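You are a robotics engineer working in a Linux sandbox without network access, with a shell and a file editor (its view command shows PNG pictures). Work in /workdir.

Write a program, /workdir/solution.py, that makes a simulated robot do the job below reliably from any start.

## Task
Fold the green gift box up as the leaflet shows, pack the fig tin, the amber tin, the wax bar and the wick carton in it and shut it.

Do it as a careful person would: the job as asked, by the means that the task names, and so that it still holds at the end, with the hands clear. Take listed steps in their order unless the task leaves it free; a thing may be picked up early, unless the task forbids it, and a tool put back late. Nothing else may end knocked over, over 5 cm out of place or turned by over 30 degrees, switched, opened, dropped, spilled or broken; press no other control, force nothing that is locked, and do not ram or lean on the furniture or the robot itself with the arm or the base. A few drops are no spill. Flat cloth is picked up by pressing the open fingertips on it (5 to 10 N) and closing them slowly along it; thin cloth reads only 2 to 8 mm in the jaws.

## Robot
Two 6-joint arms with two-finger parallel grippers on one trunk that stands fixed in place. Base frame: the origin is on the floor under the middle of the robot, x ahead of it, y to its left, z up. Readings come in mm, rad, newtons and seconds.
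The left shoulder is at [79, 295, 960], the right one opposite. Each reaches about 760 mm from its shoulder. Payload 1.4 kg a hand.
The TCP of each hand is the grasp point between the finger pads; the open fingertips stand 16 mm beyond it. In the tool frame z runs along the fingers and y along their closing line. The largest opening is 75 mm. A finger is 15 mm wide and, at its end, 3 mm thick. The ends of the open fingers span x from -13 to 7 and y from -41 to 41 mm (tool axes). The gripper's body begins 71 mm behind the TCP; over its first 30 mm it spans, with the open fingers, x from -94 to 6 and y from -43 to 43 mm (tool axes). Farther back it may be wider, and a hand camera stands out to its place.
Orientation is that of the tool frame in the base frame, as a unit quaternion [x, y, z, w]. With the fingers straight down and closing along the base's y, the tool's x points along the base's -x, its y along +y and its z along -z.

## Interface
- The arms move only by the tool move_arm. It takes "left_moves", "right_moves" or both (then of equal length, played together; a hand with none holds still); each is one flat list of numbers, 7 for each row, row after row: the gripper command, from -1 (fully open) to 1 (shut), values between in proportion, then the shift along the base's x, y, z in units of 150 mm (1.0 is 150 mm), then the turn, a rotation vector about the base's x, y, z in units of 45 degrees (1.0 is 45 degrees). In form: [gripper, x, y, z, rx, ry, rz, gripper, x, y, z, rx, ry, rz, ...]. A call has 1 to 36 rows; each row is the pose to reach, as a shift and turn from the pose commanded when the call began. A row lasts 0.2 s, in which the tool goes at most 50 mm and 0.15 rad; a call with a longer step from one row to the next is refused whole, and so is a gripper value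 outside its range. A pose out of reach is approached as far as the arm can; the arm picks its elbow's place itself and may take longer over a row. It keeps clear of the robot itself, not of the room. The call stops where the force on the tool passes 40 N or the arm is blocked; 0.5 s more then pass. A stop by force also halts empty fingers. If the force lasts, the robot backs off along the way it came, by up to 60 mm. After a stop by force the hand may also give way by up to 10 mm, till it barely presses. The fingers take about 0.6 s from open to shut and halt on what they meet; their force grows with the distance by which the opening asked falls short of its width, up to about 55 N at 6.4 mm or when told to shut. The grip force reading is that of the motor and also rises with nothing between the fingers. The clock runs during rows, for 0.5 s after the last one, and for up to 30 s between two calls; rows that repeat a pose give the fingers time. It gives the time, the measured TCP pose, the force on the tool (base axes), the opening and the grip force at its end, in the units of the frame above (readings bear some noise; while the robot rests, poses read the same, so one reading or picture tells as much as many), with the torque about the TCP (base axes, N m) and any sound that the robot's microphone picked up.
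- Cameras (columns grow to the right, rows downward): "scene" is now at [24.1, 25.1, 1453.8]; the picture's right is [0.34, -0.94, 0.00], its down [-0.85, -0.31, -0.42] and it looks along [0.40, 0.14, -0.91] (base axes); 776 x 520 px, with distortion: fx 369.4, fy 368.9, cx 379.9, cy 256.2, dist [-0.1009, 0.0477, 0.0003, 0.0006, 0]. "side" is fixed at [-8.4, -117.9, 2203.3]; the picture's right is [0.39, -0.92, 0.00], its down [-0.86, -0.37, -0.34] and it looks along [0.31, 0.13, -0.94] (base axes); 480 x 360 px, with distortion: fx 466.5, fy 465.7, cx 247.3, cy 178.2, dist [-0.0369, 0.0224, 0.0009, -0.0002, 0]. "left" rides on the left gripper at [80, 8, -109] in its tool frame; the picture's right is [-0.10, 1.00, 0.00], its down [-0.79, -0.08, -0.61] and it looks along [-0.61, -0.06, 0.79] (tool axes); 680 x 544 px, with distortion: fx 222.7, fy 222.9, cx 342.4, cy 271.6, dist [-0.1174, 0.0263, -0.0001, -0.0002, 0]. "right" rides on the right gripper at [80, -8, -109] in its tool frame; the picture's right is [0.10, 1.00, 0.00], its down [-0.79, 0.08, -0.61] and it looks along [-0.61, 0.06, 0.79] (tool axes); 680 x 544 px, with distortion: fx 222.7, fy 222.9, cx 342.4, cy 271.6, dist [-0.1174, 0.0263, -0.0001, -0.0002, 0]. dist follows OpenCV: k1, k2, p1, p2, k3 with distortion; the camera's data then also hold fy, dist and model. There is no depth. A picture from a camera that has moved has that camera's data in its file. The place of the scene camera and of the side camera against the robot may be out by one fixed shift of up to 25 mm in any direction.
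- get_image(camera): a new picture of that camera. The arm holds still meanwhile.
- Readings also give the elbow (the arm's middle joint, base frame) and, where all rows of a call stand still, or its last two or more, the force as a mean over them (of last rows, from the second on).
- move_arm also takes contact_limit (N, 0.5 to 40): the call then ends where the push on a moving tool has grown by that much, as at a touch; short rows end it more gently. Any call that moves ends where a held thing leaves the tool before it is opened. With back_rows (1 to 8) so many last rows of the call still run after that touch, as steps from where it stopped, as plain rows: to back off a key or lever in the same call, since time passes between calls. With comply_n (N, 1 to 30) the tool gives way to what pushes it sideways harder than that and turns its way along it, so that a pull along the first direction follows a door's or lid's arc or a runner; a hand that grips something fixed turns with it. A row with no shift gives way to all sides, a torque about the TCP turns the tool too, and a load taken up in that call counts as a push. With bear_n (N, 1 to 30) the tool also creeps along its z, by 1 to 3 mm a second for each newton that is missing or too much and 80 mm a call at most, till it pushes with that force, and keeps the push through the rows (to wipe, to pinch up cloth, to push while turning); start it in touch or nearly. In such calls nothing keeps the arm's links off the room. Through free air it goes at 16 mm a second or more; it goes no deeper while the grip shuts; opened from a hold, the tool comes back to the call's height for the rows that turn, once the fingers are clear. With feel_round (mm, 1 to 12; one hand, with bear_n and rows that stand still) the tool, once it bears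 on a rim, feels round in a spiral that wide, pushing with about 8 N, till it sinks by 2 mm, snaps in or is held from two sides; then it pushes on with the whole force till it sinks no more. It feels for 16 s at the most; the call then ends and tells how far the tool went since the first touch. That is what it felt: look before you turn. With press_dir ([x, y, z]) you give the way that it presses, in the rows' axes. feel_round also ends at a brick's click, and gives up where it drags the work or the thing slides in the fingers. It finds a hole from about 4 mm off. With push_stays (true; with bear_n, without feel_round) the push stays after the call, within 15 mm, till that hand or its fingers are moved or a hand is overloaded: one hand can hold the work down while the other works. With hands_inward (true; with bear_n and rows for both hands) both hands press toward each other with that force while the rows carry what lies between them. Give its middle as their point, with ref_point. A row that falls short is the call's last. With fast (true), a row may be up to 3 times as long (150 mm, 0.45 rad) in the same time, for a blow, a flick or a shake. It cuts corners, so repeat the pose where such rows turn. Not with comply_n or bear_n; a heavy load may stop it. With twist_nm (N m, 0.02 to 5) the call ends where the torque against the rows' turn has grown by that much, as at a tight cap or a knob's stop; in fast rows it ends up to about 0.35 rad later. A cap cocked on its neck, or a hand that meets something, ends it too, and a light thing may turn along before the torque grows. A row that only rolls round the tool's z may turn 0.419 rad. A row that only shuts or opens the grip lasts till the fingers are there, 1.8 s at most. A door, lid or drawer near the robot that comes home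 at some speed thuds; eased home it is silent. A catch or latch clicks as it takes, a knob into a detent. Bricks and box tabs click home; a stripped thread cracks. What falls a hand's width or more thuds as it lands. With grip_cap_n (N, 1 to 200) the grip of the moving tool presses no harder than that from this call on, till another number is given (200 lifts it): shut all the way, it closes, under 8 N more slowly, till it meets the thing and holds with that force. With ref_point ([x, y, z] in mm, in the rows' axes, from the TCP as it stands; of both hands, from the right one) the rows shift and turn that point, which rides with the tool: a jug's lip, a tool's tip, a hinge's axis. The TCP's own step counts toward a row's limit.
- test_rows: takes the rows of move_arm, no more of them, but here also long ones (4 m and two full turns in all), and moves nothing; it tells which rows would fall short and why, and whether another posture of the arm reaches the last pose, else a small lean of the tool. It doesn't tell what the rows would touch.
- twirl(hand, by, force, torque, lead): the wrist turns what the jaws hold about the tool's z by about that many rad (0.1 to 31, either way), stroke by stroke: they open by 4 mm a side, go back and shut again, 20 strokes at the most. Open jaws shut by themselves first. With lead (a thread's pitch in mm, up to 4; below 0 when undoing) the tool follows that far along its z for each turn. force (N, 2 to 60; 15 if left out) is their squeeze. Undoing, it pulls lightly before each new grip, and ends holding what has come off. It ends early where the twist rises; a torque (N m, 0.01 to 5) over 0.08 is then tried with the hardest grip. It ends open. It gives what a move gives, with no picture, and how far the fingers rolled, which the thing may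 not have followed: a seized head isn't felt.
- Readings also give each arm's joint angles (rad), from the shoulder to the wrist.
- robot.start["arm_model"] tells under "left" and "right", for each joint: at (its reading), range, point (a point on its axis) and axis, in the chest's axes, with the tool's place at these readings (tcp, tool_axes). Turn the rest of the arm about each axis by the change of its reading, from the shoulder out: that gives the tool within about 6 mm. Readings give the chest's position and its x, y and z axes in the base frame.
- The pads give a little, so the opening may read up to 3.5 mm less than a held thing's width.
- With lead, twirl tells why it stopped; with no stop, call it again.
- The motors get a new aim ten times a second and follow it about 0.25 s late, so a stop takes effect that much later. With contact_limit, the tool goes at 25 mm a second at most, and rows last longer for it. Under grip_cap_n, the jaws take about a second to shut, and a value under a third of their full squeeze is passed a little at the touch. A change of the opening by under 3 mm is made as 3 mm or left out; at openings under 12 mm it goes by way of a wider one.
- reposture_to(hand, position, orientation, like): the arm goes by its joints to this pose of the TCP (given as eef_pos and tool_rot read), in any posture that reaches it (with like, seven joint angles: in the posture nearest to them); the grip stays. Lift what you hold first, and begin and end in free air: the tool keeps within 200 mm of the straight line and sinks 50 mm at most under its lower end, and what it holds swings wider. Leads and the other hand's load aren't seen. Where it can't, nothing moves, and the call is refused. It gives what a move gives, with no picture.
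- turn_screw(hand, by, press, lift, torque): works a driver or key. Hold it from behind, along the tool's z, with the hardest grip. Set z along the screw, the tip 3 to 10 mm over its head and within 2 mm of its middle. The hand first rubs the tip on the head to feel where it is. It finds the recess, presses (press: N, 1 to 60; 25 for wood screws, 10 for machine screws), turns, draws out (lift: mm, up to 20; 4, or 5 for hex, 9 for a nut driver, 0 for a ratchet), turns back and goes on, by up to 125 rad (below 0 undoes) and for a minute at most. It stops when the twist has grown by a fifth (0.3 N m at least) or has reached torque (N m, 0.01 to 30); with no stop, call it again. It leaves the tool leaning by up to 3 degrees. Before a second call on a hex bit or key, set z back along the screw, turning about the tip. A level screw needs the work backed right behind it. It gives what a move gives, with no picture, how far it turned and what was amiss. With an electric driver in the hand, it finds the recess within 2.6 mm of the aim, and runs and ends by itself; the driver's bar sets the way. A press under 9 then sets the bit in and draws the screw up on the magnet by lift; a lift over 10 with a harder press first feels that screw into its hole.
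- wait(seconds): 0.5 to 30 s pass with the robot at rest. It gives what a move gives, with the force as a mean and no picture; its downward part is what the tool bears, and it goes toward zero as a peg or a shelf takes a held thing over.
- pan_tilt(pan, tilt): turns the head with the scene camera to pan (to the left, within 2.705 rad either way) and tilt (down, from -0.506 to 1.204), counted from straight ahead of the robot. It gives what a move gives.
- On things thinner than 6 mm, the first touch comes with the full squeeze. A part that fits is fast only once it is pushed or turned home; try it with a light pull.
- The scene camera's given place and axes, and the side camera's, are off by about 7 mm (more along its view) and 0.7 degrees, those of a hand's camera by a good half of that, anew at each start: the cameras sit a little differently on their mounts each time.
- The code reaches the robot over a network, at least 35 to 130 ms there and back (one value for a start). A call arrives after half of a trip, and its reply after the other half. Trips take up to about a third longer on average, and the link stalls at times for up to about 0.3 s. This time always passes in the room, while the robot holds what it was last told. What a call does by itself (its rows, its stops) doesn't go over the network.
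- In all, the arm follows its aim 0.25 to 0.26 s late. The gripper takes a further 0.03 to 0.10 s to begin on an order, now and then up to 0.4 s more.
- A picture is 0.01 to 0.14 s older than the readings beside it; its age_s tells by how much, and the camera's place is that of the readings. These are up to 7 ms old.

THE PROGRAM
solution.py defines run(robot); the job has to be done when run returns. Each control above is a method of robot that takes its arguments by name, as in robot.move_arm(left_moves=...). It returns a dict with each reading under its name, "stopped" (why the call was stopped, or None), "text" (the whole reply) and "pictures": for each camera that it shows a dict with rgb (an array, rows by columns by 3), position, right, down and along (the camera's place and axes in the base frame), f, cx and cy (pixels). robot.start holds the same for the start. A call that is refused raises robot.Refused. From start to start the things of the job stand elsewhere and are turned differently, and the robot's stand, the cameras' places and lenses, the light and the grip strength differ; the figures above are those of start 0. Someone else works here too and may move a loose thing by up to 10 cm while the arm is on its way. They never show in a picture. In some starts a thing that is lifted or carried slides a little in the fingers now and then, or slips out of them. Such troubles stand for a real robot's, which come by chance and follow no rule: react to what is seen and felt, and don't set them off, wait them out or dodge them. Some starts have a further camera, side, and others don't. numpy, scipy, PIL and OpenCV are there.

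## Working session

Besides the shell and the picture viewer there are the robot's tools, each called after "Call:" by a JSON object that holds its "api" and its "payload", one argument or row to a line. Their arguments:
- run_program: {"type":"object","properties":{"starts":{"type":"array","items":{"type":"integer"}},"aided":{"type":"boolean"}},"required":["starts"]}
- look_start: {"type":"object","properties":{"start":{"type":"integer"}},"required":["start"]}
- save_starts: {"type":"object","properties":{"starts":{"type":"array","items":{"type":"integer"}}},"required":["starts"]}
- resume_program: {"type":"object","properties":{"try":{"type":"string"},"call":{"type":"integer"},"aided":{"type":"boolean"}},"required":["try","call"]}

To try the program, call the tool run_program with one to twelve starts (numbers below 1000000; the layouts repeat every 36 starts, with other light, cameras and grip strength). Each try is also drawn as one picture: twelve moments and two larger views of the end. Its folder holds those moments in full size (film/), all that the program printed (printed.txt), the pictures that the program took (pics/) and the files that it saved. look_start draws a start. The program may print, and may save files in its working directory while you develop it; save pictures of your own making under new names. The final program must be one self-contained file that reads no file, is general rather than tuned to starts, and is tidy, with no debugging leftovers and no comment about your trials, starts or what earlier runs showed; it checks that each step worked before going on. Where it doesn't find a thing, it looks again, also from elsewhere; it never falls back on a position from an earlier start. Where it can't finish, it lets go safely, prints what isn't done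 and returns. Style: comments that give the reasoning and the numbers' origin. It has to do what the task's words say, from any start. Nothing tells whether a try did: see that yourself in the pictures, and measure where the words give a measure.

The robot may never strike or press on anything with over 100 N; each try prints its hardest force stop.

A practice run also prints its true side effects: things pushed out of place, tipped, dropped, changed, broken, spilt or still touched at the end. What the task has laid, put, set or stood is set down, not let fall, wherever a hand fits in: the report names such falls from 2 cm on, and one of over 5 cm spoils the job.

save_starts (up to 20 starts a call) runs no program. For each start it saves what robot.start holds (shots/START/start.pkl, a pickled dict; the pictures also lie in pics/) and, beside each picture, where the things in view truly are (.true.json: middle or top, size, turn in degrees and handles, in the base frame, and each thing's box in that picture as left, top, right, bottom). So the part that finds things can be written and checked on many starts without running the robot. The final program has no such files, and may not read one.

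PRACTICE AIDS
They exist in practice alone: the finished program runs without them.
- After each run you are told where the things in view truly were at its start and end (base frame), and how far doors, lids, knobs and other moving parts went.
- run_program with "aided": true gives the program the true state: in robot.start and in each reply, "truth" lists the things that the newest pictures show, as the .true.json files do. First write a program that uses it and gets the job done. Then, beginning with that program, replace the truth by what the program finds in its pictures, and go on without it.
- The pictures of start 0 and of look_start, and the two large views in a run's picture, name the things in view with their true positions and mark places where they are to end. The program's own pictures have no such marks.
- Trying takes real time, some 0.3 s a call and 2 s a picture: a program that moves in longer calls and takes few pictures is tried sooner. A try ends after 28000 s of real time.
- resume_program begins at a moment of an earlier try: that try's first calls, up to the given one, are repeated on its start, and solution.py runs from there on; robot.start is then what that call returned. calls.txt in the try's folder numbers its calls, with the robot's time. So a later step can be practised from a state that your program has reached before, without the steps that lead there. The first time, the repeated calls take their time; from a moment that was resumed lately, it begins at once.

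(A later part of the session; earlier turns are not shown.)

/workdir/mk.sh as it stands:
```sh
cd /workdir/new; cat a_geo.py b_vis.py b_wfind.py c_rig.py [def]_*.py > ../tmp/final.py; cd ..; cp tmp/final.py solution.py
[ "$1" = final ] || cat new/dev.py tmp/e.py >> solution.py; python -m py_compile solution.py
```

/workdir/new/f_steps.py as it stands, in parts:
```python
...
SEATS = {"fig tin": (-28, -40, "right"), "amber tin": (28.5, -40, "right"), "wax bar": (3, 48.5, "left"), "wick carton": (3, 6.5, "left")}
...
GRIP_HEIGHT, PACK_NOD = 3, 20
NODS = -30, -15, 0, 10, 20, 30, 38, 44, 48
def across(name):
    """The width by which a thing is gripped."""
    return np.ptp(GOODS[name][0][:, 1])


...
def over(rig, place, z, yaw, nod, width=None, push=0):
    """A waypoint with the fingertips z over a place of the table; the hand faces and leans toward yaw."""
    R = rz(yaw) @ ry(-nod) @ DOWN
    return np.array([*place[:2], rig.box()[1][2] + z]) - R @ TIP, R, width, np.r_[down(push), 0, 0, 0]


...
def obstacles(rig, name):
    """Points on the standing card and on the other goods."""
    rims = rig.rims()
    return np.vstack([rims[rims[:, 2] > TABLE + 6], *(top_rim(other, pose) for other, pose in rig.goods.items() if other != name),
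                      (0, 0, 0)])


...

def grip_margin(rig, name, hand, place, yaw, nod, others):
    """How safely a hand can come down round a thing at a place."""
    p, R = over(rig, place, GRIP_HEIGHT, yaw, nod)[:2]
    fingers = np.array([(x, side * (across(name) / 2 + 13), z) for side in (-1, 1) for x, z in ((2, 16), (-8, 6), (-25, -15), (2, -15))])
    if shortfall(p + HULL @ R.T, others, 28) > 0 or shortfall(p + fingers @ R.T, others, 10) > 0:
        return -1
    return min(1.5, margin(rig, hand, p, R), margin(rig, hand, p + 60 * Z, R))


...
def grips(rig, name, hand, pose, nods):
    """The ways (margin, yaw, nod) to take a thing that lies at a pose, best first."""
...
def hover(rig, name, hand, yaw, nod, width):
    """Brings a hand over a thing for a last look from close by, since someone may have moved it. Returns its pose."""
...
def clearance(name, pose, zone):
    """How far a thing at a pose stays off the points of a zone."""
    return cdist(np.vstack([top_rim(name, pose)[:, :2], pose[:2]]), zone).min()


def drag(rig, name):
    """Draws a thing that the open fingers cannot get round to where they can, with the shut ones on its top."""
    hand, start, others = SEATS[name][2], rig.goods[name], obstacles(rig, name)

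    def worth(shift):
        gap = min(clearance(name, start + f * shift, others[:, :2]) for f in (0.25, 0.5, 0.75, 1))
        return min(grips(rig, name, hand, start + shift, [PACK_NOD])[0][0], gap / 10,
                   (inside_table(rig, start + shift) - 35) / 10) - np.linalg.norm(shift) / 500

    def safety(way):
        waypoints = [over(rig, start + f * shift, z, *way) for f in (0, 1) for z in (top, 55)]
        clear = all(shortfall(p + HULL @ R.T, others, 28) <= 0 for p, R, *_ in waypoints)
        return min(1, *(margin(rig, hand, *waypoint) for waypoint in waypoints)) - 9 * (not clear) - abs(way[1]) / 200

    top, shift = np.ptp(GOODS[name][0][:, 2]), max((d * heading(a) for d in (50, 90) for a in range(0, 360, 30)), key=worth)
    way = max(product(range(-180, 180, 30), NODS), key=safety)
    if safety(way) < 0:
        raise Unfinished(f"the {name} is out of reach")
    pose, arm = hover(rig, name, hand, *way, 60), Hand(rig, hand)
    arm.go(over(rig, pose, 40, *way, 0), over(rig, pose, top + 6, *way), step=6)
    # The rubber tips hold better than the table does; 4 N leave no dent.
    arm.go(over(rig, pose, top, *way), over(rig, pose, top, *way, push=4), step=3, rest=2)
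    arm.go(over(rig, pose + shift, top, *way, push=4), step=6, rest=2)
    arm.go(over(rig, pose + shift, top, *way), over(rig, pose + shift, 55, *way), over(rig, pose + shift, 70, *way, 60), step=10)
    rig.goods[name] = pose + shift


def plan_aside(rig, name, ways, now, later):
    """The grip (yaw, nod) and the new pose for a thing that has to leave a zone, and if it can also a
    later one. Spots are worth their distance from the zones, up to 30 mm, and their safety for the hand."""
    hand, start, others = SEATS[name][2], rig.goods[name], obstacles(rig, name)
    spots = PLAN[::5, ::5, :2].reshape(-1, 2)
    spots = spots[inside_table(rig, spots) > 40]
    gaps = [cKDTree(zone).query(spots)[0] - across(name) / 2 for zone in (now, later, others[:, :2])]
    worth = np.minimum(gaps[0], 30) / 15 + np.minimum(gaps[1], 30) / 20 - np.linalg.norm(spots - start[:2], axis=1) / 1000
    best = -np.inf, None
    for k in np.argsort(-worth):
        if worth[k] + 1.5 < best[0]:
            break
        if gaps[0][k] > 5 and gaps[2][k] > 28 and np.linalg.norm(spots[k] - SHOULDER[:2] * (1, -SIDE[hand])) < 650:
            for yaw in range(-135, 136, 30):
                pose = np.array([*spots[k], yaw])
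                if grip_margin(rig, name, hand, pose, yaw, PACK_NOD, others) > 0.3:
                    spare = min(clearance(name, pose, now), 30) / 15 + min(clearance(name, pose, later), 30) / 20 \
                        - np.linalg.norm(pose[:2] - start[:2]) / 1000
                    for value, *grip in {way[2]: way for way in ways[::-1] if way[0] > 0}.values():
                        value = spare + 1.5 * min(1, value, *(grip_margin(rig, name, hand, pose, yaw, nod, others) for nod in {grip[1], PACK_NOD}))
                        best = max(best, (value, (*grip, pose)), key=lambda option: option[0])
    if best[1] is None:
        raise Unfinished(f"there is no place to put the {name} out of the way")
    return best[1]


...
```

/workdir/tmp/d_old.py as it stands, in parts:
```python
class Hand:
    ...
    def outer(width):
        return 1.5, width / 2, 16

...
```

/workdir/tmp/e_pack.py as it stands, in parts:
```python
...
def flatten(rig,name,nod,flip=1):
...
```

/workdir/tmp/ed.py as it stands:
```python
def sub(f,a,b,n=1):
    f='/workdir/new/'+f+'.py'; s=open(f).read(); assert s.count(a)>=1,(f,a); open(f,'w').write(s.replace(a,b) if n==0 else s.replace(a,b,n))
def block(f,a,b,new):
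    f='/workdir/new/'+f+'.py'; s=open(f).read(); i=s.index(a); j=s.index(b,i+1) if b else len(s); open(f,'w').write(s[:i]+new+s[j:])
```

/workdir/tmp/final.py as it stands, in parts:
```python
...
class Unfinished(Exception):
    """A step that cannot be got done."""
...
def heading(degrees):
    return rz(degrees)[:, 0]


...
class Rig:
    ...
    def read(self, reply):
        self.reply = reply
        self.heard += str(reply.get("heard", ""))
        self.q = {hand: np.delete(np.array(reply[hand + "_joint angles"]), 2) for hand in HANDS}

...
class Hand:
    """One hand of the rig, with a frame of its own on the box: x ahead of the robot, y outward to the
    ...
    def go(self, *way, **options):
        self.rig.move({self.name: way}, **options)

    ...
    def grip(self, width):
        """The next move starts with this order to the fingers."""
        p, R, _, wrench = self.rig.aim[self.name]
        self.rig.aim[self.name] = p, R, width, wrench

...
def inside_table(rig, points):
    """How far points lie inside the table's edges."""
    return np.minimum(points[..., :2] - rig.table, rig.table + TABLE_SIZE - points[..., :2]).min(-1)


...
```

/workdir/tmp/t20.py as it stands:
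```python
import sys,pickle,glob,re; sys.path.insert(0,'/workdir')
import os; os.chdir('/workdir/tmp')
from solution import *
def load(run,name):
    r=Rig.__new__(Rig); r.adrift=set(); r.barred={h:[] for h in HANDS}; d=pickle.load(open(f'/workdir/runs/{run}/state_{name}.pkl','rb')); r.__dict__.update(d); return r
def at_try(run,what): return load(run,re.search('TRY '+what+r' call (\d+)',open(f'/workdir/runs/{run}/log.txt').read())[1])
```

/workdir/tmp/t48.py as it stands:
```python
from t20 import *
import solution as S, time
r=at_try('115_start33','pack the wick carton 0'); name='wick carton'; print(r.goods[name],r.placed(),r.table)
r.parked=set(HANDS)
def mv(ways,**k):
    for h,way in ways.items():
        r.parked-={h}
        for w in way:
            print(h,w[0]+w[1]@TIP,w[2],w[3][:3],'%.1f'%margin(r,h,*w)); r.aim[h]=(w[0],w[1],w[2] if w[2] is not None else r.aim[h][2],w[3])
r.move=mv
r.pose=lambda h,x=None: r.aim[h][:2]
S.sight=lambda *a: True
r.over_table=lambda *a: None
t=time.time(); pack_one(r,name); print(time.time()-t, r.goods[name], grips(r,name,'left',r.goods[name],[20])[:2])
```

```bash
cd /workdir && ./R 120; ls runs/120_start3 | head -20; cat runs/120_start3/printed.txt; grep -c LIMIT runs/120_*/log.txt
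```

```text
== runs/120_start21 END OK
TRY pack the fig tin 1 call 320; 
FINAL wt=89 fw=89 iw=90 bw=88 rw=93 lw=94 l=94 f=85 [-24 -41 11] [33 -40 11] [1 47 10] [-3 5 10] calls 408 1325s
== runs/120_start3 END OK
BLOCKED the left arm is too short; TRY put the wick carton aside 1 call 61; TRY pack the fig tin 1 call 342; TRY pack the wax bar 1 call 376; 
FINAL iw=92 fw=89 wt=87 bw=88 lw=95 l=95 rw=93 f=85 [-26 -41 11] [29 -41 11] [2 50 10] [-1 5 10] calls 439 1337s
== runs/120_start30 END OK
TRY pack the fig tin 1 call 316; 
FINAL fw=89 wt=88 iw=91 bw=88 rw=94 lw=96 l=93 f=86 [-23 -43 11] [32 -43 11] [-0 48 10] [-1 5 10] calls 404 1239s
== runs/120_start33 END OK
BLOCKED the amber tin is not where it was; TRY put the amber tin aside 1 call 52; TRY pack the wick carton 1 call 364; TRY pack the wick carton 2 call 373; TRY pack the wick carton 3 call 382; 
FINAL fw=89 wt=87 iw=93 bw=88 rw=96 lw=96 l=95 f=85 [-26 -40 11] [32 -43 11] [0 51 10] [-4 7 10] calls 435 1354s
== runs/120_start4 END OK
FINAL lw=95 bw=88 l=94 fw=89 wt=89 iw=90 f=85 rw=94 [-23 -42 11] [33 -41 11] [1 49 10] [-1 6 10] calls 382 1233s
== runs/120_start5 END OK
TRY pack the amber tin 1 call 317; 
FINAL wt=88 iw=91 fw=89 bw=88 lw=95 l=94 f=86 rw=94 [-26 -43 11] [35 -43 11] [-0 48 10] [1 6 10] calls 393 1243s
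calls.txt
film
film.png
log.txt
look_004.pkl
look_006.pkl
look_008.pkl
look_010.pkl
look_012.pkl
look_015.pkl
look_017.pkl
look_019.pkl
look_021.pkl
look_025.pkl
look_034.pkl
look_047.pkl
look_075.pkl
look_080.pkl
look_084.pkl
look_093.pkl
put the wick carton aside: the left arm is too short
runs/120_start21/log.txt:0
runs/120_start3/log.txt:1
runs/120_start30/log.txt:0
runs/120_start33/log.txt:0
runs/120_start4/log.txt:0
runs/120_start5/log.txt:0
```

View /workdir/runs/120_start33/film.png

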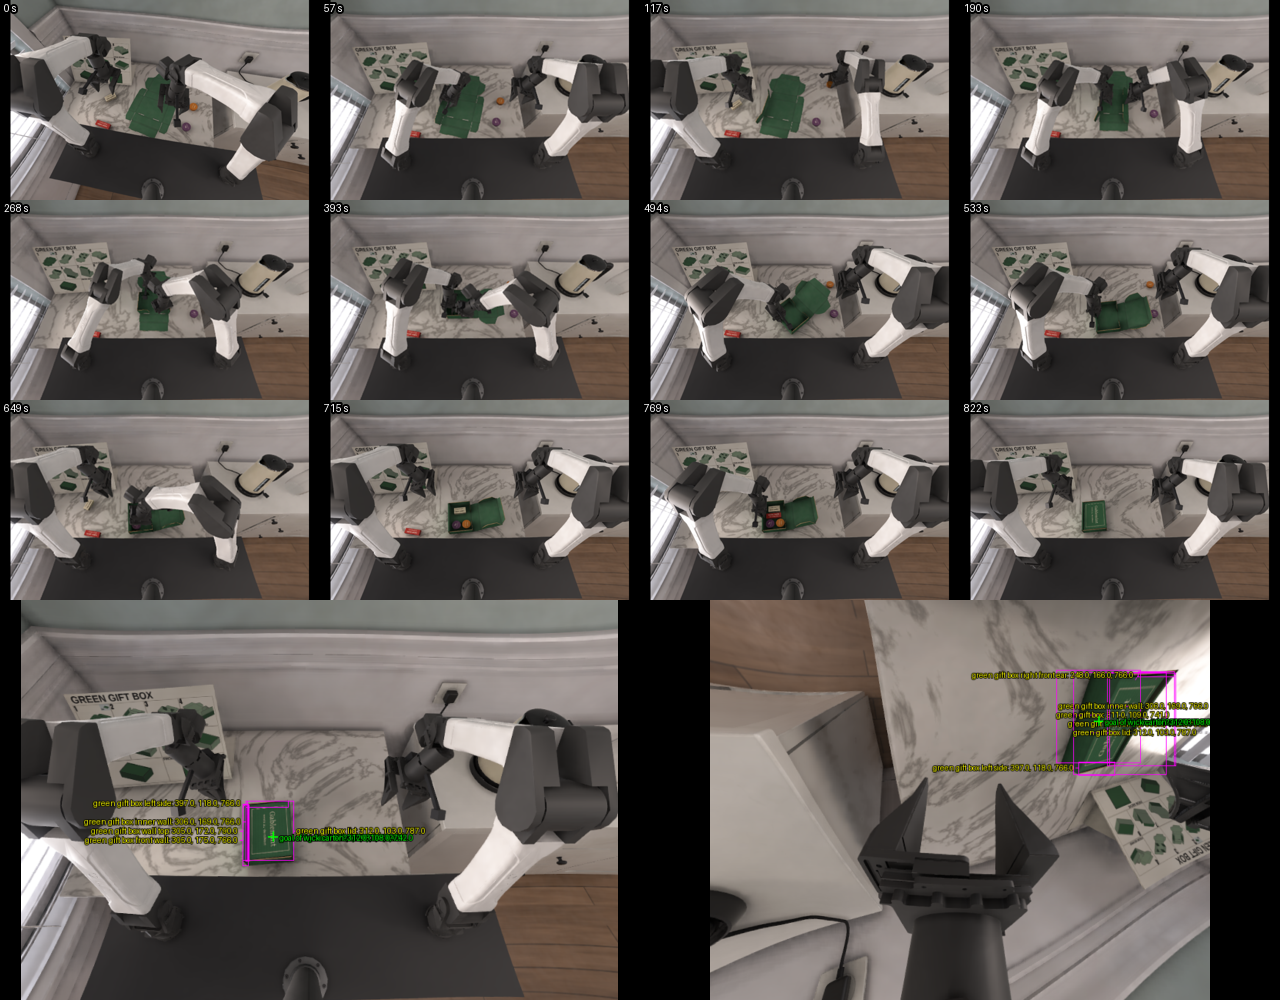

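```bash
cd /workdir && ./U 120_start33 "TRY pack the wick carton 0" "TRY shut" 150; echo; ./U 120_start3/ "TRY put the wick carton aside 0" "TRY put the wick carton aside 1" 150 2>/dev/null | head -20; awk '/TRY put the wick carton aside 0/,/=> put the wick carton aside True/' runs/120_start3/log.txt | cut -c1-150
```

```text
TRY pack the wick carton 0 call 355
356  l [-276 -72 55] is [-276 -74 54] F [1 -0 3] w59.5 g0  
   sight 357 wick carton 0.97 [200 350 83] off [-14 1] z 749.0 tilt 0
358  l [-281 -71 24] is [-282 -72 24] F [-0 0 2]  
359  l [-281 -71 18] is [-281 -73 23] F [1 -1 9]  
360  l [-269 19 18] is [-267 22 10] F [-0 -4 2]  
361  l [-269 19 70] is [-270 19 69] F [1 -1 -1] w60.2 g0  
362  l [-134 70 161] is [-137 70 159] F [0 4 -1] w60.2 g0  
   look 363 s  411/454  box [306 82] -83 off [2 8 -1] 1.1 f=48(55) lw=102(96) OFF
   sight 364 wick carton 0.95 [210 346 84] off [-9 -4] z 749.0 tilt 0
  => pack the wick carton False | rfe=90 rs=89 lfe=90 fw=89 wt=88 ls=89 iw=92 rbe=91 bw=21 lbe=91 rw=96 lw=96 f=55
TRY pack the wick carton 1 call 364
365  l [-275 -62 55] is [-274 -64 55] F [-0 -1 2] w60.2 g0  
   sight 366 wick carton 0.97 [209 350 83] off [-10 -0] z 749.0 tilt 0
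367  l [-279 -63 24] is [-280 -65 24] F [0 -1 2]  
368  l [-279 -63 18] is [-280 -65 23] F [1 1 9]  
369  l [-268 26 18] is [-268 29 10] F [-0 -3 1]  
370  l [-268 26 70] is [-270 27 68] F [1 -0 -2] w60.2 g0  
371  l [-135 70 171] is [-134 70 169] F [0 4 0] w60.2 g0  
   look 372 s  416/459  box [306 81] -83 off [2 7 -1] 1.4  
   sight 373 wick carton 0.96 [214 347 84] off [-9 -3] z 749.0 tilt 0
  => pack the wick carton False | rfe=90 rs=89 lfe=90 fw=89 wt=88 ls=89 iw=92 rbe=91 bw=21 lbe=91 rw=96 lw=96 f=55
TRY pack the wick carton 2 call 373
374  l [-276 -57 55] is [-276 -57 54] F [-1 0 1] w60.2 g0  
   sight 375 wick carton 0.98 [214 350 84] off [-9 -0] z 749.0 tilt 0
376  l [-278 -57 24] is [-281 -59 24] F [1 -1 2]  
377  l [-278 -57 18] is [-282 -59 22] F [1 -0 10]  
378  l [-267 32 18] is [-266 33 12] F [-1 -3 1]  
379  l [-267 32 70] is [-268 32 69] F [1 -1 -2] w60.5 g0  
380  l [-135 71 168] is [-137 71 166] F [1 4 0] w60.5 g0  
   look 381 s  420/458  box [306 81] -83 off [2 7 -1] 1.4  
   sight 382 wick carton 0.95 [238 350 85] off [-8 -3] z 749.0 tilt 0
  => pack the wick carton False | rfe=90 rs=89 lfe=90 fw=89 wt=88 ls=89 iw=92 rbe=91 bw=21 lbe=91 rw=96 lw=96 f=55
TRY pack the wick carton 3 call 382
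383  l [-276 -32 55] is [-276 -32 53] F [1 0 1] w51.5 g0  
   sight 384 wick carton 0.97 [238 356 84] off [-9 3] z 749.0 tilt 0
385  l [-281 -32 12] is [-281 -35 11] F [1 0 2] w51.5 g0  
386  l [-281 -32 3] is [-282 -33 2] F [1 -1 7] w51.5 g0  
387  l [-281 -32 3] is [-281 -33 2] F [-0 -1 6] w29.4 g8  
388  l [3 6 70] is [1 6 68] F [-5 -3 0] w29.4 g8  
   look 389 l  175/201 [1 -2 -1] box [307 82] -82 off [3 8 -1] 1.6  
390  l [1 6 14] is [-1 6 12] F [1 1 1] w29.4 g8  
391  l [1 6 3] is [-1 7 4] F [-1 -0 5] w29.4 g8  
392  l [1 6 4] is [-1 6 4] F [-0 -0 1] w35.5 g0  
393  l [1 6 70] is [-2 7 67] F [-1 1 -2] w35.5 g0  
   sight 394 wick carton 0.86 [317 67 97] off [4 -19] z 751.0 tilt 0
  => pack the wick carton True | rfe=90 rs=89 lfe=90 fw=89 wt=88 ls=89 iw=92 rbe=91 bw=21 lbe=91 rw=96 lw=96 f=55
SAVED pack_goods at call 394
395  l [-134 70 165] is [-135 71 163] F [-1 -3 -1] w35.5 g0  
   look 396 s  414/462  box [306 82] -82 off [2 8 -1] 1.5  
TRY shut the lid 0 call 396

TRY put the wick carton aside 0 call 58
LIMIT left -9.0
 . 58  l [45 230 55] is [35 325 66] F [0 -2 -2] w51.6 g0  
BLOCKED the left arm is too short
 . 59  l [36 323 70] is [35 324 66] F [1 -0 -2] w74.8 g0  
 . 60  l [-127 335 116] is [-128 336 115] F [3 -0 0] w74.8 g0  
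   sight 61 wick carton 0.90 [519 115 64] off [3 6] z 749.0 tilt 0
  => put the wick carton aside False | rfe=-5 rs=84 rbe=-5
TRY put the wick carton aside 1 call 61
 . 62  l [41 238 55] is [42 237 56] F [5 -3 1] w51.6 g0  
   sight 63 wick carton 0.98 [524 108 64] off [8 -1] z 749.0 tilt 0
 . 64  l [47 232 12] is [47 231 13] F [-1 1 2] w51.6 g0  
 . 65  l [47 232 3] is [48 230 4] F [1 -0 2] w51.6 g0  
 . 66  l [47 232 3] is [45 232 2] F [1 -1 2] w29.2 g9  
 . 67  l [97 307 36] is [94 309 32] F [5 -1 -3] w29.2 g9  
 . 68  l [97 307 14] is [96 309 14] F [1 0 0] w29.2 g9  
 . 69  l [97 307 3] is [96 309 3] F [-0 -1 1] w29.2 g9  
 . 70  l [97 307 4] is [96 308 3] F [1 -0 -0] w45.2 g0  
 . 71  l [97 307 70] is [96 309 65] F [-1 -1 -3] w45.2 g0  
   sight 72 wick carton 0.89 [594 179 165] off [24 -1] z 749.0 tilt 0
  => put the wick carton aside True | rfe=-5 rs=84 rbe=-5
```

```bash
cd /workdir && python - <<'E'
import sys; sys.path.insert(0,'tmp'); from ed import *
print(open('tmp/ed.py').read())
block('f_steps','def drag(rig, name):','def plan_aside','''def drag(rig, name):
    """Slides a bar that the hand cannot get square to, holding it askew, to where it can."""
    hand, start, others = SEATS[name][2], rig.goods[name], obstacles(rig, name)

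    def worth(shift):
        gap = min(clearance(name, start + f * shift, others[:, :2]) for f in (0.25, 0.5, 0.75, 1))
        return min(grips(rig, name, hand, start + shift, [PACK_NOD])[0][0], gap / 10,
                   (inside_table(rig, start + shift) - 35) / 10) - np.linalg.norm(shift) / 500

    def safety(way):
        return min(grip_margin(rig, name, hand, start + f * shift, *way, others, 75) for f in (0, 0.5, 1))

    shift = max((d * heading(a) for d in (50, 90) for a in range(0, 360, 30)), key=worth)
    # At 42 degrees, the wide open fingers still have 6 mm to spare on either side of the wax bar.
    way = max(product(start[2] + np.add.outer((0, 180), (-42, -30, -15, 15, 30, 42)).flatten(), NODS), key=safety)
    if safety(way) < 0:
        raise Unfinished(f"the {name} is out of reach")
    pose, arm = hover(rig, name, hand, *way, 75), Hand(rig, hand)
    arm.go(over(rig, pose, 32, *way), over(rig, pose, GRIP_HEIGHT + 2, *way), step=5)
    arm.grip(0)
    arm.go(over(rig, pose, GRIP_HEIGHT + 2, *way), rest=5, grip_cap_n=12)
    arm.go(over(rig, pose + shift, GRIP_HEIGHT + 2, *way), step=8)
    arm.grip(75)
    arm.go(over(rig, pose + shift, GRIP_HEIGHT + 2, *way), rest=3, grip_cap_n=200)
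    arm.go(over(rig, pose + shift, 70, *way), step=15)
    rig.goods[name] = pose + shift


''')
sub('f_steps','def grip_margin(rig, name, hand, place, yaw, nod, others):','def grip_margin(rig, name, hand, place, yaw, nod, others, width=None):')
sub('f_steps','''    p, R = over(rig, place, GRIP_HEIGHT, yaw, nod)[:2]
    fingers = np.array([(x, side * (across(name) / 2 + 13), z) for''','''    (p, R, *_), width = over(rig, place, GRIP_HEIGHT, yaw, nod), width or across(name) + 22
    fingers = np.array([(x, side * (width / 2 + 2), z) for''')
E
sh mk.sh; cd tmp; python t48.py; sed -n 285,312p ../new/f_steps.py
```

```text
def sub(f,a,b,n=1):
    f='/workdir/new/'+f+'.py'; s=open(f).read(); assert s.count(a)>=1,(f,a); open(f,'w').write(s.replace(a,b) if n==0 else s.replace(a,b,n))
def block(f,a,b,new):
    f='/workdir/new/'+f+'.py'; s=open(f).read(); i=s.index(a); j=s.index(b,i+1) if b else len(s); open(f,'w').write(s[:i]+new+s[j:])

[198 345 83] [309 80 -82] [148 -288]
left [198 345 859] 75 [0 0 0] 2.3
left [198 345 794] None [0 0 0] 1.9
left [198 345 771] None [0 0 0] 1.9
left [198 345 744] None [0 0 0] 0.4
left [198 345 744] None [0 0 0] 0.4
left [288 345 744] None [0 0 0] 2.5
left [288 345 744] None [0 0 0] 2.5
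left [288 345 809] None [0 0 0] 2.5
0.2866942882537842 [288 345 83] [(np.float64(1.4587150563817661), np.float64(82.56988723646768), 20), (np.float64(0.7307577113312854), np.float64(262.5698872364677), 20)]
def put_aside(rig, name, now, later):
    hand = SEATS[name][2]
    ways = grips(rig, name, hand, rig.goods[name], NODS)
    if ways[0][0] <= 0:
        return drag(rig, name)
    yaw, nod, pose = plan_aside(rig, name, ways, now, later)
    yaw = fetch(rig, name, hand, yaw, nod)
    carry(rig, name, hand, [*rig.goods[name][:2], yaw], pose, nod, 25)
    set_down(rig, name, hand, pose, nod, 16)


def in_box(rig, name):
    B, origin = rig.box()
    return (np.abs((top_rim(name, rig.goods[name]) - origin) @ B)[:, :2] < (HALF_U + 4, HALF_V + 4)).all()


def overhang(rig, name, hand, view):
    """How far the middle of a held thing lies ahead of the fingertips: it is looked for as if it still lay on the table."""
    (p, R, *_), (Rm, tm) = over(rig, (0, 0), GRIP_HEIGHT, 0, PACK_NOD), rig.mount[hand]
    view.R, view.t = R @ Rm, p + R @ tm - rig.x[BOX][2] * Z
    pose, goodness = locate_good(view, name, lambda place: np.hypot(*place) < 30)
    # A thing that has slid down in the fingers looks as if it lay farther back, so that is not believed.
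    return np.clip(pose[0], 2, 9) if goodness > 0.7 else 4


def pack_one(rig, name):
    """Puts a thing in its seat, or first where the hand can take it as the seat needs."""
    hand, (B, origin) = SEATS[name][2], rig.box()
```

Call:
{"api": "run_program", "payload": {
  "starts": [69,44,51,68,36,37,38,42,43,45,46,47],
  "aided": true
}}

```text
start 69: the program ran to its end; ended at 879 s after 478 calls; force stops 0; side effects: none; picture: runs/121_start69/film.png
truly, at the start (base frame, mm): green gift box middle [365.0, 79.0, 741.0], turned -102.0 degrees; fig tin middle [279.0, -136.0, 749.0], turned -155.0 degrees; green gift box inside top [366.0, 79.0, 742.0], turned -102.0 degrees; amber tin middle [416.0, -173.0, 749.0], turned -18.0 degrees; wax bar middle [393.0, 361.0, 749.0], turned -48.0 degrees; wick carton middle [209.0, 342.0, 749.0], turned -98.0 degrees; green gift box left front ear middle [298.0, 206.0, 741.0], turned to -0.0 degrees (shut 90.0, open 0.0); green gift box left side middle [388.0, 187.0, 741.0], turned to -0.0 degrees (shut 90.0, open 0.0); green gift box left back ear middle [475.0, 168.0, 741.0], turned to 0.0 degrees (shut 90.0, open 0.0); green gift box front wall middle [277.0, 97.0, 741.0], turned to -0.0 degrees (shut 90.0, open 0.0); green gift box wall top middle [250.0, 103.0, 741.0], turned to -0.0 degrees (shut 90.0, open 0.0); green gift box inner wall middle [224.0, 109.0, 741.0], turned to -0.0 degrees (shut 90.0, open 0.0); green gift box back wall middle [453.0, 60.0, 741.0], turned to -0.0 degrees (shut 90.0, open 0.0); kettle lid middle [505.0, -635.0, 1015.0], turned to -0.0 degrees (shut 0.0, open 82.0); green gift box left lid wing middle [561.0, 140.0, 741.0], turned to 0.0 degrees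 (shut 90.0, open 0.0); kettle switch middle [408.0, -687.0, 838.0], turned to 0.0 degrees (shut 0.0, open 14.0)
truly, at the end (base frame, mm): green gift box middle [309.0, 110.0, 741.0], turned -175.0 degrees; fig tin middle [265.0, 130.0, 752.0], turned -167.0 degrees; green gift box inside top [309.0, 108.0, 742.0], turned -175.0 degrees; amber tin middle [270.0, 72.0, 752.0], turned -16.0 degrees; wax bar middle [358.0, 115.0, 751.0], turned -85.0 degrees; wick carton middle [316.0, 113.0, 751.0], turned 95.0 degrees; green gift box wall top middle [303.0, 173.0, 790.0], turned to 88.2 degrees (shut 90.0, open 0.0); green gift box left front ear middle [360.0, 178.0, 766.0], turned to 89.6 degrees (shut 90.0, open 0.0); green gift box front wall middle [303.0, 175.0, 766.0], turned to 89.4 degrees (shut 90.0, open 0.0); green gift box inner wall middle [304.0, 169.0, 766.0], turned to 91.0 degrees (shut 90.0, open 0.0); green gift box lid flap middle [304.0, 165.0, 765.0], turned to 85.3 degrees (shut 90.0, open 0.0); green gift box left lid wing middle [390.0, 113.0, 769.0], turned to 95.7 degrees (shut 90.0, open 0.0); green gift box left side middle [395.0, 118.0, 766.0], turned to 89.6 degrees (shut 90.0, open 0.0); green gift box lid middle [310.0, 104.0, 787.0], turned to 94.5 degrees (shut 90.0, open 0.0); green gift box right front ear middle [247.0, 167.0, 766.0], turned to 89.6 degrees (shut 90.0, open 0.0); green gift box left back ear middle [375.0, 53.0, 765.0], turned to 89.8 degrees (shut 90.0, open 0.0)
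truly, parts that move: green gift box left front ear turns from 90 (shut) to 0 (open) degrees: -0 at the start, -35.6 to 167.4 on the way, 89.6 at the end; green gift box left side turns from 90 (shut) to 0 (open) degrees: -0 at the start, -0 to 150.3 on the way, 89.6 at the end; green gift box left back ear turns from 90 (shut) to 0 (open) degrees: 0 at the start, -35.6 to 170.8 on the way, 89.8 at the end; green gift box front wall turns from 90 (shut) to 0 (open) degrees: -0 at the start, -0 to 90.6 on the way, 89.4 at the end; green gift box wall top turns from 90 (shut) to 0 (open) degrees: -0 at the start, -0 to 101 on the way, 88.2 at the end; green gift box inner wall turns from 90 (shut) to 0 (open) degrees: -0 at the start, -0 to 106.5 on the way, 91 at the end; green gift box back wall turns from 90 (shut) to 0 (open) degrees: -0 at the start, -0.8 to 90.6 on the way, 87.6 at the end; kettle lid turns from 0 (shut) to 82 (open) degrees: -0 at the start, -0 to -0 on the way, -0 at the end
pack the wick carton: the wick carton is not where it was

start 44: the program ran to its end; ended at 805 s after 419 calls; force stops 0; side effects: none; picture: runs/121_start44/film.png
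truly, at the start (base frame, mm): green gift box middle [397.0, -114.0, 741.0], turned -101.0 degrees; fig tin middle [461.0, -307.0, 749.0], turned 156.0 degrees; green gift box inside top [399.0, -115.0, 742.0], turned -101.0 degrees; amber tin middle [269.0, -334.0, 749.0], turned 68.0 degrees; wax bar middle [468.0, 130.0, 749.0], turned 54.0 degrees; wick carton middle [256.0, 108.0, 749.0], turned 127.0 degrees; green gift box right side middle [376.0, -223.0, 741.0], turned to -0.0 degrees (shut 90.0, open 0.0); green gift box left front ear middle [328.0, 11.0, 741.0], turned to -0.0 degrees (shut 90.0, open 0.0); green gift box right front ear middle [286.0, -205.0, 741.0], turned to -0.0 degrees (shut 90.0, open 0.0); green gift box right back ear middle [464.0, -240.0, 741.0], turned to 0.0 degrees (shut 90.0, open 0.0); green gift box inner wall middle [256.0, -87.0, 741.0], turned to -0.0 degrees (shut 90.0, open 0.0); green gift box wall top middle [282.0, -92.0, 741.0], turned to -0.0 degrees (shut 90.0, open 0.0); green gift box front wall middle [309.0, -97.0, 741.0], turned to -0.0 degrees (shut 90.0, open 0.0); green gift box left side middle [418.0, -6.0, 741.0], turned to -0.0 degrees (shut 90.0, open 0.0); green gift box back wall middle [486.0, -132.0, 741.0], turned to -0.0 degrees (shut 90.0, open 0.0); green gift box right lid wing middle [554.0, -247.0, 741.0], turned to 0.0 degrees (shut 90.0, open 0.0)
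truly, at the end (base frame, mm): green gift box middle [356.0, 21.0, 741.0], turned -177.0 degrees; fig tin middle [312.0, 43.0, 752.0], turned 171.0 degrees; green gift box inside top [356.0, 19.0, 742.0], turned -177.0 degrees; amber tin middle [316.0, -15.0, 752.0], turned 80.0 degrees; wax bar middle [404.0, 22.0, 751.0], turned -88.0 degrees; wick carton middle [361.0, 20.0, 751.0], turned -86.0 degrees; green gift box wall top middle [353.0, 84.0, 790.0], turned to 89.9 degrees (shut 90.0, open 0.0); green gift box front wall middle [353.0, 87.0, 766.0], turned to 89.4 degrees (shut 90.0, open 0.0); green gift box inner wall middle [354.0, 80.0, 766.0], turned to 89.3 degrees (shut 90.0, open 0.0); green gift box lid flap middle [354.0, 76.0, 765.0], turned to 85.1 degrees (shut 90.0, open 0.0); green gift box left front ear middle [410.0, 86.0, 765.0], turned to 89.6 degrees (shut 90.0, open 0.0); green gift box right front ear middle [296.0, 81.0, 766.0], turned to 89.6 degrees (shut 90.0, open 0.0); green gift box back wall middle [359.0, -46.0, 766.0], turned to 87.6 degrees (shut 90.0, open 0.0); green gift box right back ear middle [299.0, -45.0, 765.0], turned to 89.4 degrees (shut 90.0, open 0.0); green gift box left back ear middle [419.0, -39.0, 765.0], turned to 89.4 degrees (shut 90.0, open 0.0); green gift box lid middle [356.0, 15.0, 787.0], turned to 94.7 degrees (shut 90.0, open 0.0)
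truly, parts that move: green gift box right side turns from 90 (shut) to 0 (open) degrees: -0 at the start, -0 to 160.2 on the way, 89.6 at the end; green gift box left front ear turns from 90 (shut) to 0 (open) degrees: -0 at the start, -74.7 to 172 on the way, 89.6 at the end; green gift box right front ear turns from 90 (shut) to 0 (open) degrees: -0 at the start, -72.9 to 167.8 on the way, 89.6 at the end; green gift box right back ear turns from 90 (shut) to 0 (open) degrees: 0 at the start, -72.9 to 169.3 on the way, 89.4 at the end; green gift box inner wall turns from 90 (shut) to 0 (open) degrees: -0 at the start, -0 to 98.2 on the way, 89.3 at the end; green gift box wall top turns from 90 (shut) to 0 (open) degrees: -0 at the start, -0 to 99.7 on the way, 89.9 at the end; green gift box front wall turns from 90 (shut) to 0 (open) degrees: -0 at the start, -0 to 90.5 on the way, 89.4 at the end; green gift box left side turns from 90 (shut) to 0 (open) degrees: -0 at the start, -0 to 160.8 on the way, 89.9 at the end

start 51: the program ran to its end; ended at 753 s after 404 calls; force stops 0; side effects: none; picture: runs/121_start51/film.png
truly, at the start (base frame, mm): green gift box middle [342.0, 50.0, 741.0], turned -88.0 degrees; fig tin middle [387.0, -170.0, 749.0], turned 158.0 degrees; green gift box inside top [343.0, 50.0, 742.0], turned -88.0 degrees; amber tin middle [469.0, -124.0, 749.0], turned -175.0 degrees; wax bar middle [257.0, 253.0, 749.0], turned -176.0 degrees; wick carton middle [392.0, 313.0, 749.0], turned 117.0 degrees; green gift box left side middle [338.0, 161.0, 741.0], turned to 0.0 degrees (shut 90.0, open 0.0); green gift box left front ear middle [247.0, 158.0, 741.0], turned to -0.0 degrees (shut 90.0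, open 0.0); kettle lid middle [555.0, -685.0, 1015.0], turned to -0.0 degrees (shut 0.0, open 82.0); kettle switch middle [457.0, -737.0, 838.0], turned to 0.0 degrees (shut 0.0, open 14.0); green gift box front wall middle [252.0, 47.0, 741.0], turned to -0.0 degrees (shut 90.0, open 0.0); green gift box left back ear middle [428.0, 163.0, 741.0], turned to 0.0 degrees (shut 90.0, open 0.0); kettle middle [554.0, -713.0, 914.0], turned -90.0 degrees; green gift box wall top middle [225.0, 46.0, 741.0], turned to -0.0 degrees (shut 90.0, open 0.0); kettle base middle [554.0, -682.0, 811.0], turned -90.0 degrees; green gift box inner wall middle [198.0, 46.0, 741.0], turned to -0.0 degrees (shut 90.0, open 0.0)
truly, at the end (base frame, mm): green gift box middle [340.0, 55.0, 741.0], turned -179.0 degrees; fig tin middle [298.0, 81.0, 752.0], turned 174.0 degrees; green gift box inside top [340.0, 53.0, 742.0], turned -179.0 degrees; amber tin middle [298.0, 22.0, 752.0], turned -157.0 degrees; wax bar middle [389.0, 55.0, 751.0], turned -89.0 degrees; wick carton middle [347.0, 54.0, 751.0], turned 92.0 degrees; green gift box wall top middle [339.0, 118.0, 790.0], turned to 87.5 degrees (shut 90.0, open 0.0); green gift box left front ear middle [396.0, 119.0, 766.0], turned to 89.6 degrees (shut 90.0, open 0.0); green gift box front wall middle [339.0, 121.0, 766.0], turned to 89.4 degrees (shut 90.0, open 0.0); green gift box inner wall middle [339.0, 115.0, 766.0], turned to 91.6 degrees (shut 90.0, open 0.0); green gift box lid flap middle [339.0, 111.0, 765.0], turned to 85.2 degrees (shut 90.0, open 0.0); green gift box right front ear middle [282.0, 117.0, 766.0], turned to 89.6 degrees (shut 90.0, open 0.0); green gift box lid middle [340.0, 49.0, 787.0],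 turned to 94.6 degrees (shut 90.0, open 0.0); green gift box left side middle [427.0, 57.0, 766.0], turned to 89.6 degrees (shut 90.0, open 0.0); green gift box left lid wing middle [421.0, 53.0, 769.0], turned to 94.1 degrees (shut 90.0, open 0.0); green gift box right lid wing middle [259.0, 49.0, 769.0], turned to 92.6 degrees (shut 90.0, open 0.0)
truly, parts that move: green gift box left side turns from 90 (shut) to 0 (open) degrees: 0 at the start, 0 to 159.4 on the way, 89.6 at the end; green gift box left front ear turns from 90 (shut) to 0 (open) degrees: -0 at the start, -69 to 172 on the way, 89.6 at the end; kettle lid turns from 0 (shut) to 82 (open) degrees: -0 at the start, -0 to -0 on the way, -0 at the end; kettle switch turns from 0 (shut) to 14 (open) degrees: 0 at the start, 0 to 0 on the way, 0 at the end; green gift box front wall turns from 90 (shut) to 0 (open) degrees: -0 at the start, -0 to 90.6 on the way, 89.4 at the end; green gift box left back ear turns from 90 (shut) to 0 (open) degrees: 0 at the start, -68.9 to 171.2 on the way, 90 at the end; green gift box wall top turns from 90 (shut) to 0 (open) degrees: -0 at the start, -0 to 99.6 on the way, 87.5 at the end; green gift box inner wall turns from 90 (shut) to 0 (open) degrees: -0 at the start, -0 to 108.9 on the way, 91.6 at the end

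start 68: the program ran to its end; ended at 852 s after 430 calls; force stops 0; side effects: none; picture: runs/121_start68/film.png
truly, at the start (base frame, mm): green gift box middle [343.0, 89.0, 741.0], turned -107.0 degrees; fig tin middle [240.0, -102.0, 749.0], turned -173.0 degrees; green gift box inside top [344.0, 89.0, 742.0], turned -107.0 degrees; amber tin middle [400.0, -124.0, 749.0], turned 41.0 degrees; wax bar middle [311.0, 317.0, 749.0], turned -139.0 degrees; wick carton middle [405.0, 367.0, 749.0], turned -107.0 degrees; green gift box right side middle [311.0, -17.0, 741.0], turned to 0.0 degrees (shut 90.0, open 0.0); green gift box right front ear middle [223.0, 10.0, 741.0], turned to -0.0 degrees (shut 90.0, open 0.0); green gift box left front ear middle [287.0, 221.0, 741.0], turned to -0.0 degrees (shut 90.0, open 0.0); green gift box left side middle [375.0, 195.0, 741.0], turned to -0.0 degrees (shut 90.0, open 0.0); green gift box front wall middle [257.0, 115.0, 741.0], turned to -0.0 degrees (shut 90.0, open 0.0); green gift box right back ear middle [397.0, -42.0, 741.0], turned to 0.0 degrees (shut 90.0, open 0.0); green gift box wall top middle [231.0, 123.0, 741.0], turned to -0.0 degrees (shut 90.0, open 0.0); green gift box inner wall middle [205.0, 130.0, 741.0], turned to -0.0 degrees (shut 90.0, open 0.0); green gift box left back ear middle [460.0, 169.0, 741.0], turned to 0.0 degrees (shut 90.0, open 0.0); green gift box back wall middle [429.0, 63.0, 741.0], turned to -0.0 degrees (shut 90.0, open 0.0)
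truly, at the end (base frame, mm): green gift box middle [313.0, 104.0, 741.0], turned -171.0 degrees; fig tin middle [269.0, 123.0, 752.0], turned 110.0 degrees; green gift box inside top [313.0, 102.0, 742.0], turned -171.0 degrees; amber tin middle [276.0, 66.0, 752.0], turned 46.0 degrees; wax bar middle [361.0, 114.0, 751.0], turned 98.0 degrees; wick carton middle [319.0, 109.0, 751.0], turned 99.0 degrees; green gift box wall top middle [303.0, 166.0, 790.0], turned to 87.5 degrees (shut 90.0, open 0.0); green gift box left front ear middle [359.0, 175.0, 766.0], turned to 89.6 degrees (shut 90.0, open 0.0); green gift box front wall middle [302.0, 169.0, 766.0], turned to 89.4 degrees (shut 90.0, open 0.0); green gift box inner wall middle [303.0, 163.0, 766.0], turned to 91.6 degrees (shut 90.0, open 0.0); green gift box lid flap middle [304.0, 159.0, 767.0], turned to 86.1 degrees (shut 90.0, open 0.0); green gift box left lid wing middle [393.0, 113.0, 770.0], turned to 95.0 degrees (shut 90.0, open 0.0); green gift box left side middle [398.0, 117.0, 766.0], turned to 89.6 degrees (shut 90.0, open 0.0); green gift box lid middle [314.0, 98.0, 788.0], turned to 93.7 degrees (shut 90.0, open 0.0); green gift box right front ear middle [247.0, 157.0, 765.0], turned to 89.6 degrees (shut 90.0, open 0.0); green gift box right lid wing middle [234.0, 88.0, 770.0], turned to 95.4 degrees (shut 90.0, open 0.0)
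truly, parts that move: green gift box right side turns from 90 (shut) to 0 (open) degrees: 0 at the start, 0 to 156.4 on the way, 90.9 at the end; green gift box right front ear turns from 90 (shut) to 0 (open) degrees: -0 at the start, -57.8 to 172 on the way, 89.6 at the end; green gift box left front ear turns from 90 (shut) to 0 (open) degrees: -0 at the start, -71.8 to 172 on the way, 89.6 at the end; green gift box left side turns from 90 (shut) to 0 (open) degrees: -0 at the start, -0 to 160.1 on the way, 89.6 at the end; green gift box front wall turns from 90 (shut) to 0 (open) degrees: -0 at the start, -0 to 90.6 on the way, 89.4 at the end; green gift box right back ear turns from 90 (shut) to 0 (open) degrees: 0 at the start, -57.7 to 172 on the way, 90.1 at the end; green gift box wall top turns from 90 (shut) to 0 (open) degrees: -0 at the start, -0 to 100.6 on the way, 87.5 at the end; green gift box inner wall turns from 90 (shut) to 0 (open) degrees: -0 at the start, -0 to 108.1 on the way, 91.6 at the end
put the amber tin aside: stopped in row 6 (right hand): the held thing left the tool; the commanded pose is now the measured one
crease the right wing: the right hand falls short: the arm would meet the robot's body

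start 36: the program ran to its end; ended at 812 s after 419 calls; force stops 0; side effects: none; picture: runs/121_start36/film.png
truly, at the start (base frame, mm): green gift box middle [463.0, 64.0, 741.0], turned -139.0 degrees; fig tin middle [475.0, -266.0, 749.0], turned -104.0 degrees; green gift box inside top [464.0, 63.0, 742.0], turned -139.0 degrees; amber tin middle [344.0, -116.0, 749.0], turned 149.0 degrees; wax bar middle [602.0, 284.0, 749.0], turned -70.0 degrees; wick carton middle [424.0, 386.0, 749.0], turned 168.0 degrees; green gift box inner wall middle [370.0, 174.0, 741.0], turned to -0.0 degrees (shut 90.0, open 0.0); green gift box wall top middle [387.0, 153.0, 741.0], turned to -0.0 degrees (shut 90.0, open 0.0); green gift box front wall middle [405.0, 133.0, 741.0], turned to -0.0 degrees (shut 90.0, open 0.0); green gift box right front ear middle [320.0, 63.0, 741.0], turned to -0.0 degrees (shut 90.0, open 0.0); green gift box left front ear middle [488.0, 206.0, 741.0], turned to -0.0 degrees (shut 90.0, open 0.0); green gift box right side middle [379.0, -7.0, 741.0], turned to -0.0 degrees (shut 90.0, open 0.0); green gift box right back ear middle [438.0, -75.0, 741.0], turned to 0.0 degrees (shut 90.0, open 0.0); green gift box left side middle [548.0, 136.0, 741.0], turned to -0.0 degrees (shut 90.0, open 0.0); green gift box right lid wing middle [503.0, -137.0, 741.0], turned to 0.0 degrees (shut 90.0, open 0.0); green gift box back wall middle [522.0, -4.0, 741.0], turned to -0.0 degrees (shut 90.0, open 0.0)
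truly, at the end (base frame, mm): green gift box middle [340.0, 32.0, 741.0], turned -168.0 degrees; fig tin middle [293.0, 48.0, 752.0], turned -136.0 degrees; green gift box inside top [340.0, 31.0, 742.0], turned -168.0 degrees; amber tin middle [305.0, -8.0, 752.0], turned -140.0 degrees; wax bar middle [386.0, 52.0, 751.0], turned -78.0 degrees; wick carton middle [345.0, 37.0, 751.0], turned 102.0 degrees; green gift box wall top middle [327.0, 94.0, 790.0], turned to 88.2 degrees (shut 90.0, open 0.0); green gift box left front ear middle [382.0, 106.0, 765.0], turned to 89.6 degrees (shut 90.0, open 0.0); green gift box front wall middle [326.0, 96.0, 766.0], turned to 89.4 degrees (shut 90.0, open 0.0); green gift box inner wall middle [327.0, 90.0, 766.0], turned to 90.9 degrees (shut 90.0, open 0.0); green gift box lid flap middle [328.0, 86.0, 766.0], turned to 85.5 degrees (shut 90.0, open 0.0); green gift box right front ear middle [271.0, 81.0, 766.0], turned to 89.6 degrees (shut 90.0, open 0.0); green gift box left side middle [424.0, 50.0, 766.0], turned to 89.9 degrees (shut 90.0, open 0.0); green gift box left lid wing middle [419.0, 45.0, 769.0], turned to 95.3 degrees (shut 90.0, open 0.0); green gift box lid middle [341.0, 26.0, 788.0], turned to 94.3 degrees (shut 90.0, open 0.0); green gift box back wall middle [354.0, -33.0, 766.0], turned to 87.6 degrees (shut 90.0, open 0.0)
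truly, parts that move: green gift box inner wall turns from 90 (shut) to 0 (open) degrees: -0 at the start, -0 to 106.4 on the way, 90.9 at the end; green gift box wall top turns from 90 (shut) to 0 (open) degrees: -0 at the start, -0 to 100.2 on the way, 88.2 at the end; green gift box front wall turns from 90 (shut) to 0 (open) degrees: -0 at the start, -0 to 90.6 on the way, 89.4 at the end; green gift box right front ear turns from 90 (shut) to 0 (open) degrees: -0 at the start, -70.5 to 172 on the way, 89.6 at the end; green gift box left front ear turns from 90 (shut) to 0 (open) degrees: -0 at the start, -73.5 to 169.7 on the way, 89.6 at the end; green gift box right side turns from 90 (shut) to 0 (open) degrees: -0 at the start, -0 to 159.4 on the way, 89.6 at the end; green gift box right back ear turns from 90 (shut) to 0 (open) degrees: 0 at the start, -70.5 to 172 on the way, 90.1 at the end; green gift box left side turns from 90 (shut) to 0 (open) degrees: -0 at the start, -0 to 160.4 on the way, 89.9 at the end

start 37: the program ran to its end; ended at 901 s after 465 calls; force stops 1, the hardest at 41 N; side effects: gift on the floor; gift fig on the floor; gift amber was dropped, not set down; amber tin was let fall 74 cm into its place; picture: runs/121_start37/film.png
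truly, at the start (base frame, mm): green gift box middle [501.0, 145.0, 741.0], turned 93.0 degrees; fig tin middle [377.0, -121.0, 749.0], turned 73.0 degrees; green gift box inside top [499.0, 145.0, 742.0], turned 93.0 degrees; amber tin middle [640.0, -79.0, 749.0], turned 173.0 degrees; wax bar middle [594.0, 451.0, 749.0], turned 24.0 degrees; wick carton middle [465.0, 368.0, 749.0], turned -61.0 degrees; slat thirty of the second blind middle [262.0, 755.0, 944.0], turned to 0.0 degrees (shut -45.0, open 35.0); slat twenty-nine of the second blind middle [262.0, 755.0, 989.0], turned to 0.0 degrees (shut -45.0, open 35.0); slat thirty-one of the second blind middle [262.0, 755.0, 899.0], turned to 0.0 degrees (shut -45.0, open 35.0); slat twenty-eight of the second blind middle [262.0, 755.0, 1035.0], turned to 0.0 degrees (shut -45.0, open 35.0); slat thirty-two of the second blind middle [262.0, 755.0, 854.0], turned to 0.0 degrees (shut -45.0, open 35.0); slat twenty-seven of the second blind middle [262.0, 755.0, 1080.0], turned to 0.0 degrees (shut -45.0, open 35.0); slat thirty-three of the second blind middle [262.0, 755.0, 809.0], turned to 0.0 degrees (shut -45.0, open 35.0); slat twenty-six of the second blind middle [262.0, 755.0, 1125.0], turned to 0.0 degrees (shut -45.0, open 35.0); slat thirty-four of the second blind middle [262.0, 755.0, 763.0], turned to 0.0 degrees (shut -45.0, open 35.0); slat twenty-five of the second blind middle [262.0, 755.0, 1170.0], turned to 0.0 degrees (shut -45.0, open 35.0)
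truly, at the end (base frame, mm): green gift box middle [398.0, 24.0, 1.0], turned 164.0 degrees; fig tin middle [235.0, 119.0, 25.0], turned -62.0 degrees; green gift box inside top [398.0, 22.0, 2.0], turned 164.0 degrees; amber tin middle [194.0, -43.0, 55.0], turned -18.0 degrees; wax bar middle [594.0, 451.0, 749.0], turned 24.0 degrees; wick carton middle [465.0, 368.0, 749.0], turned -61.0 degrees
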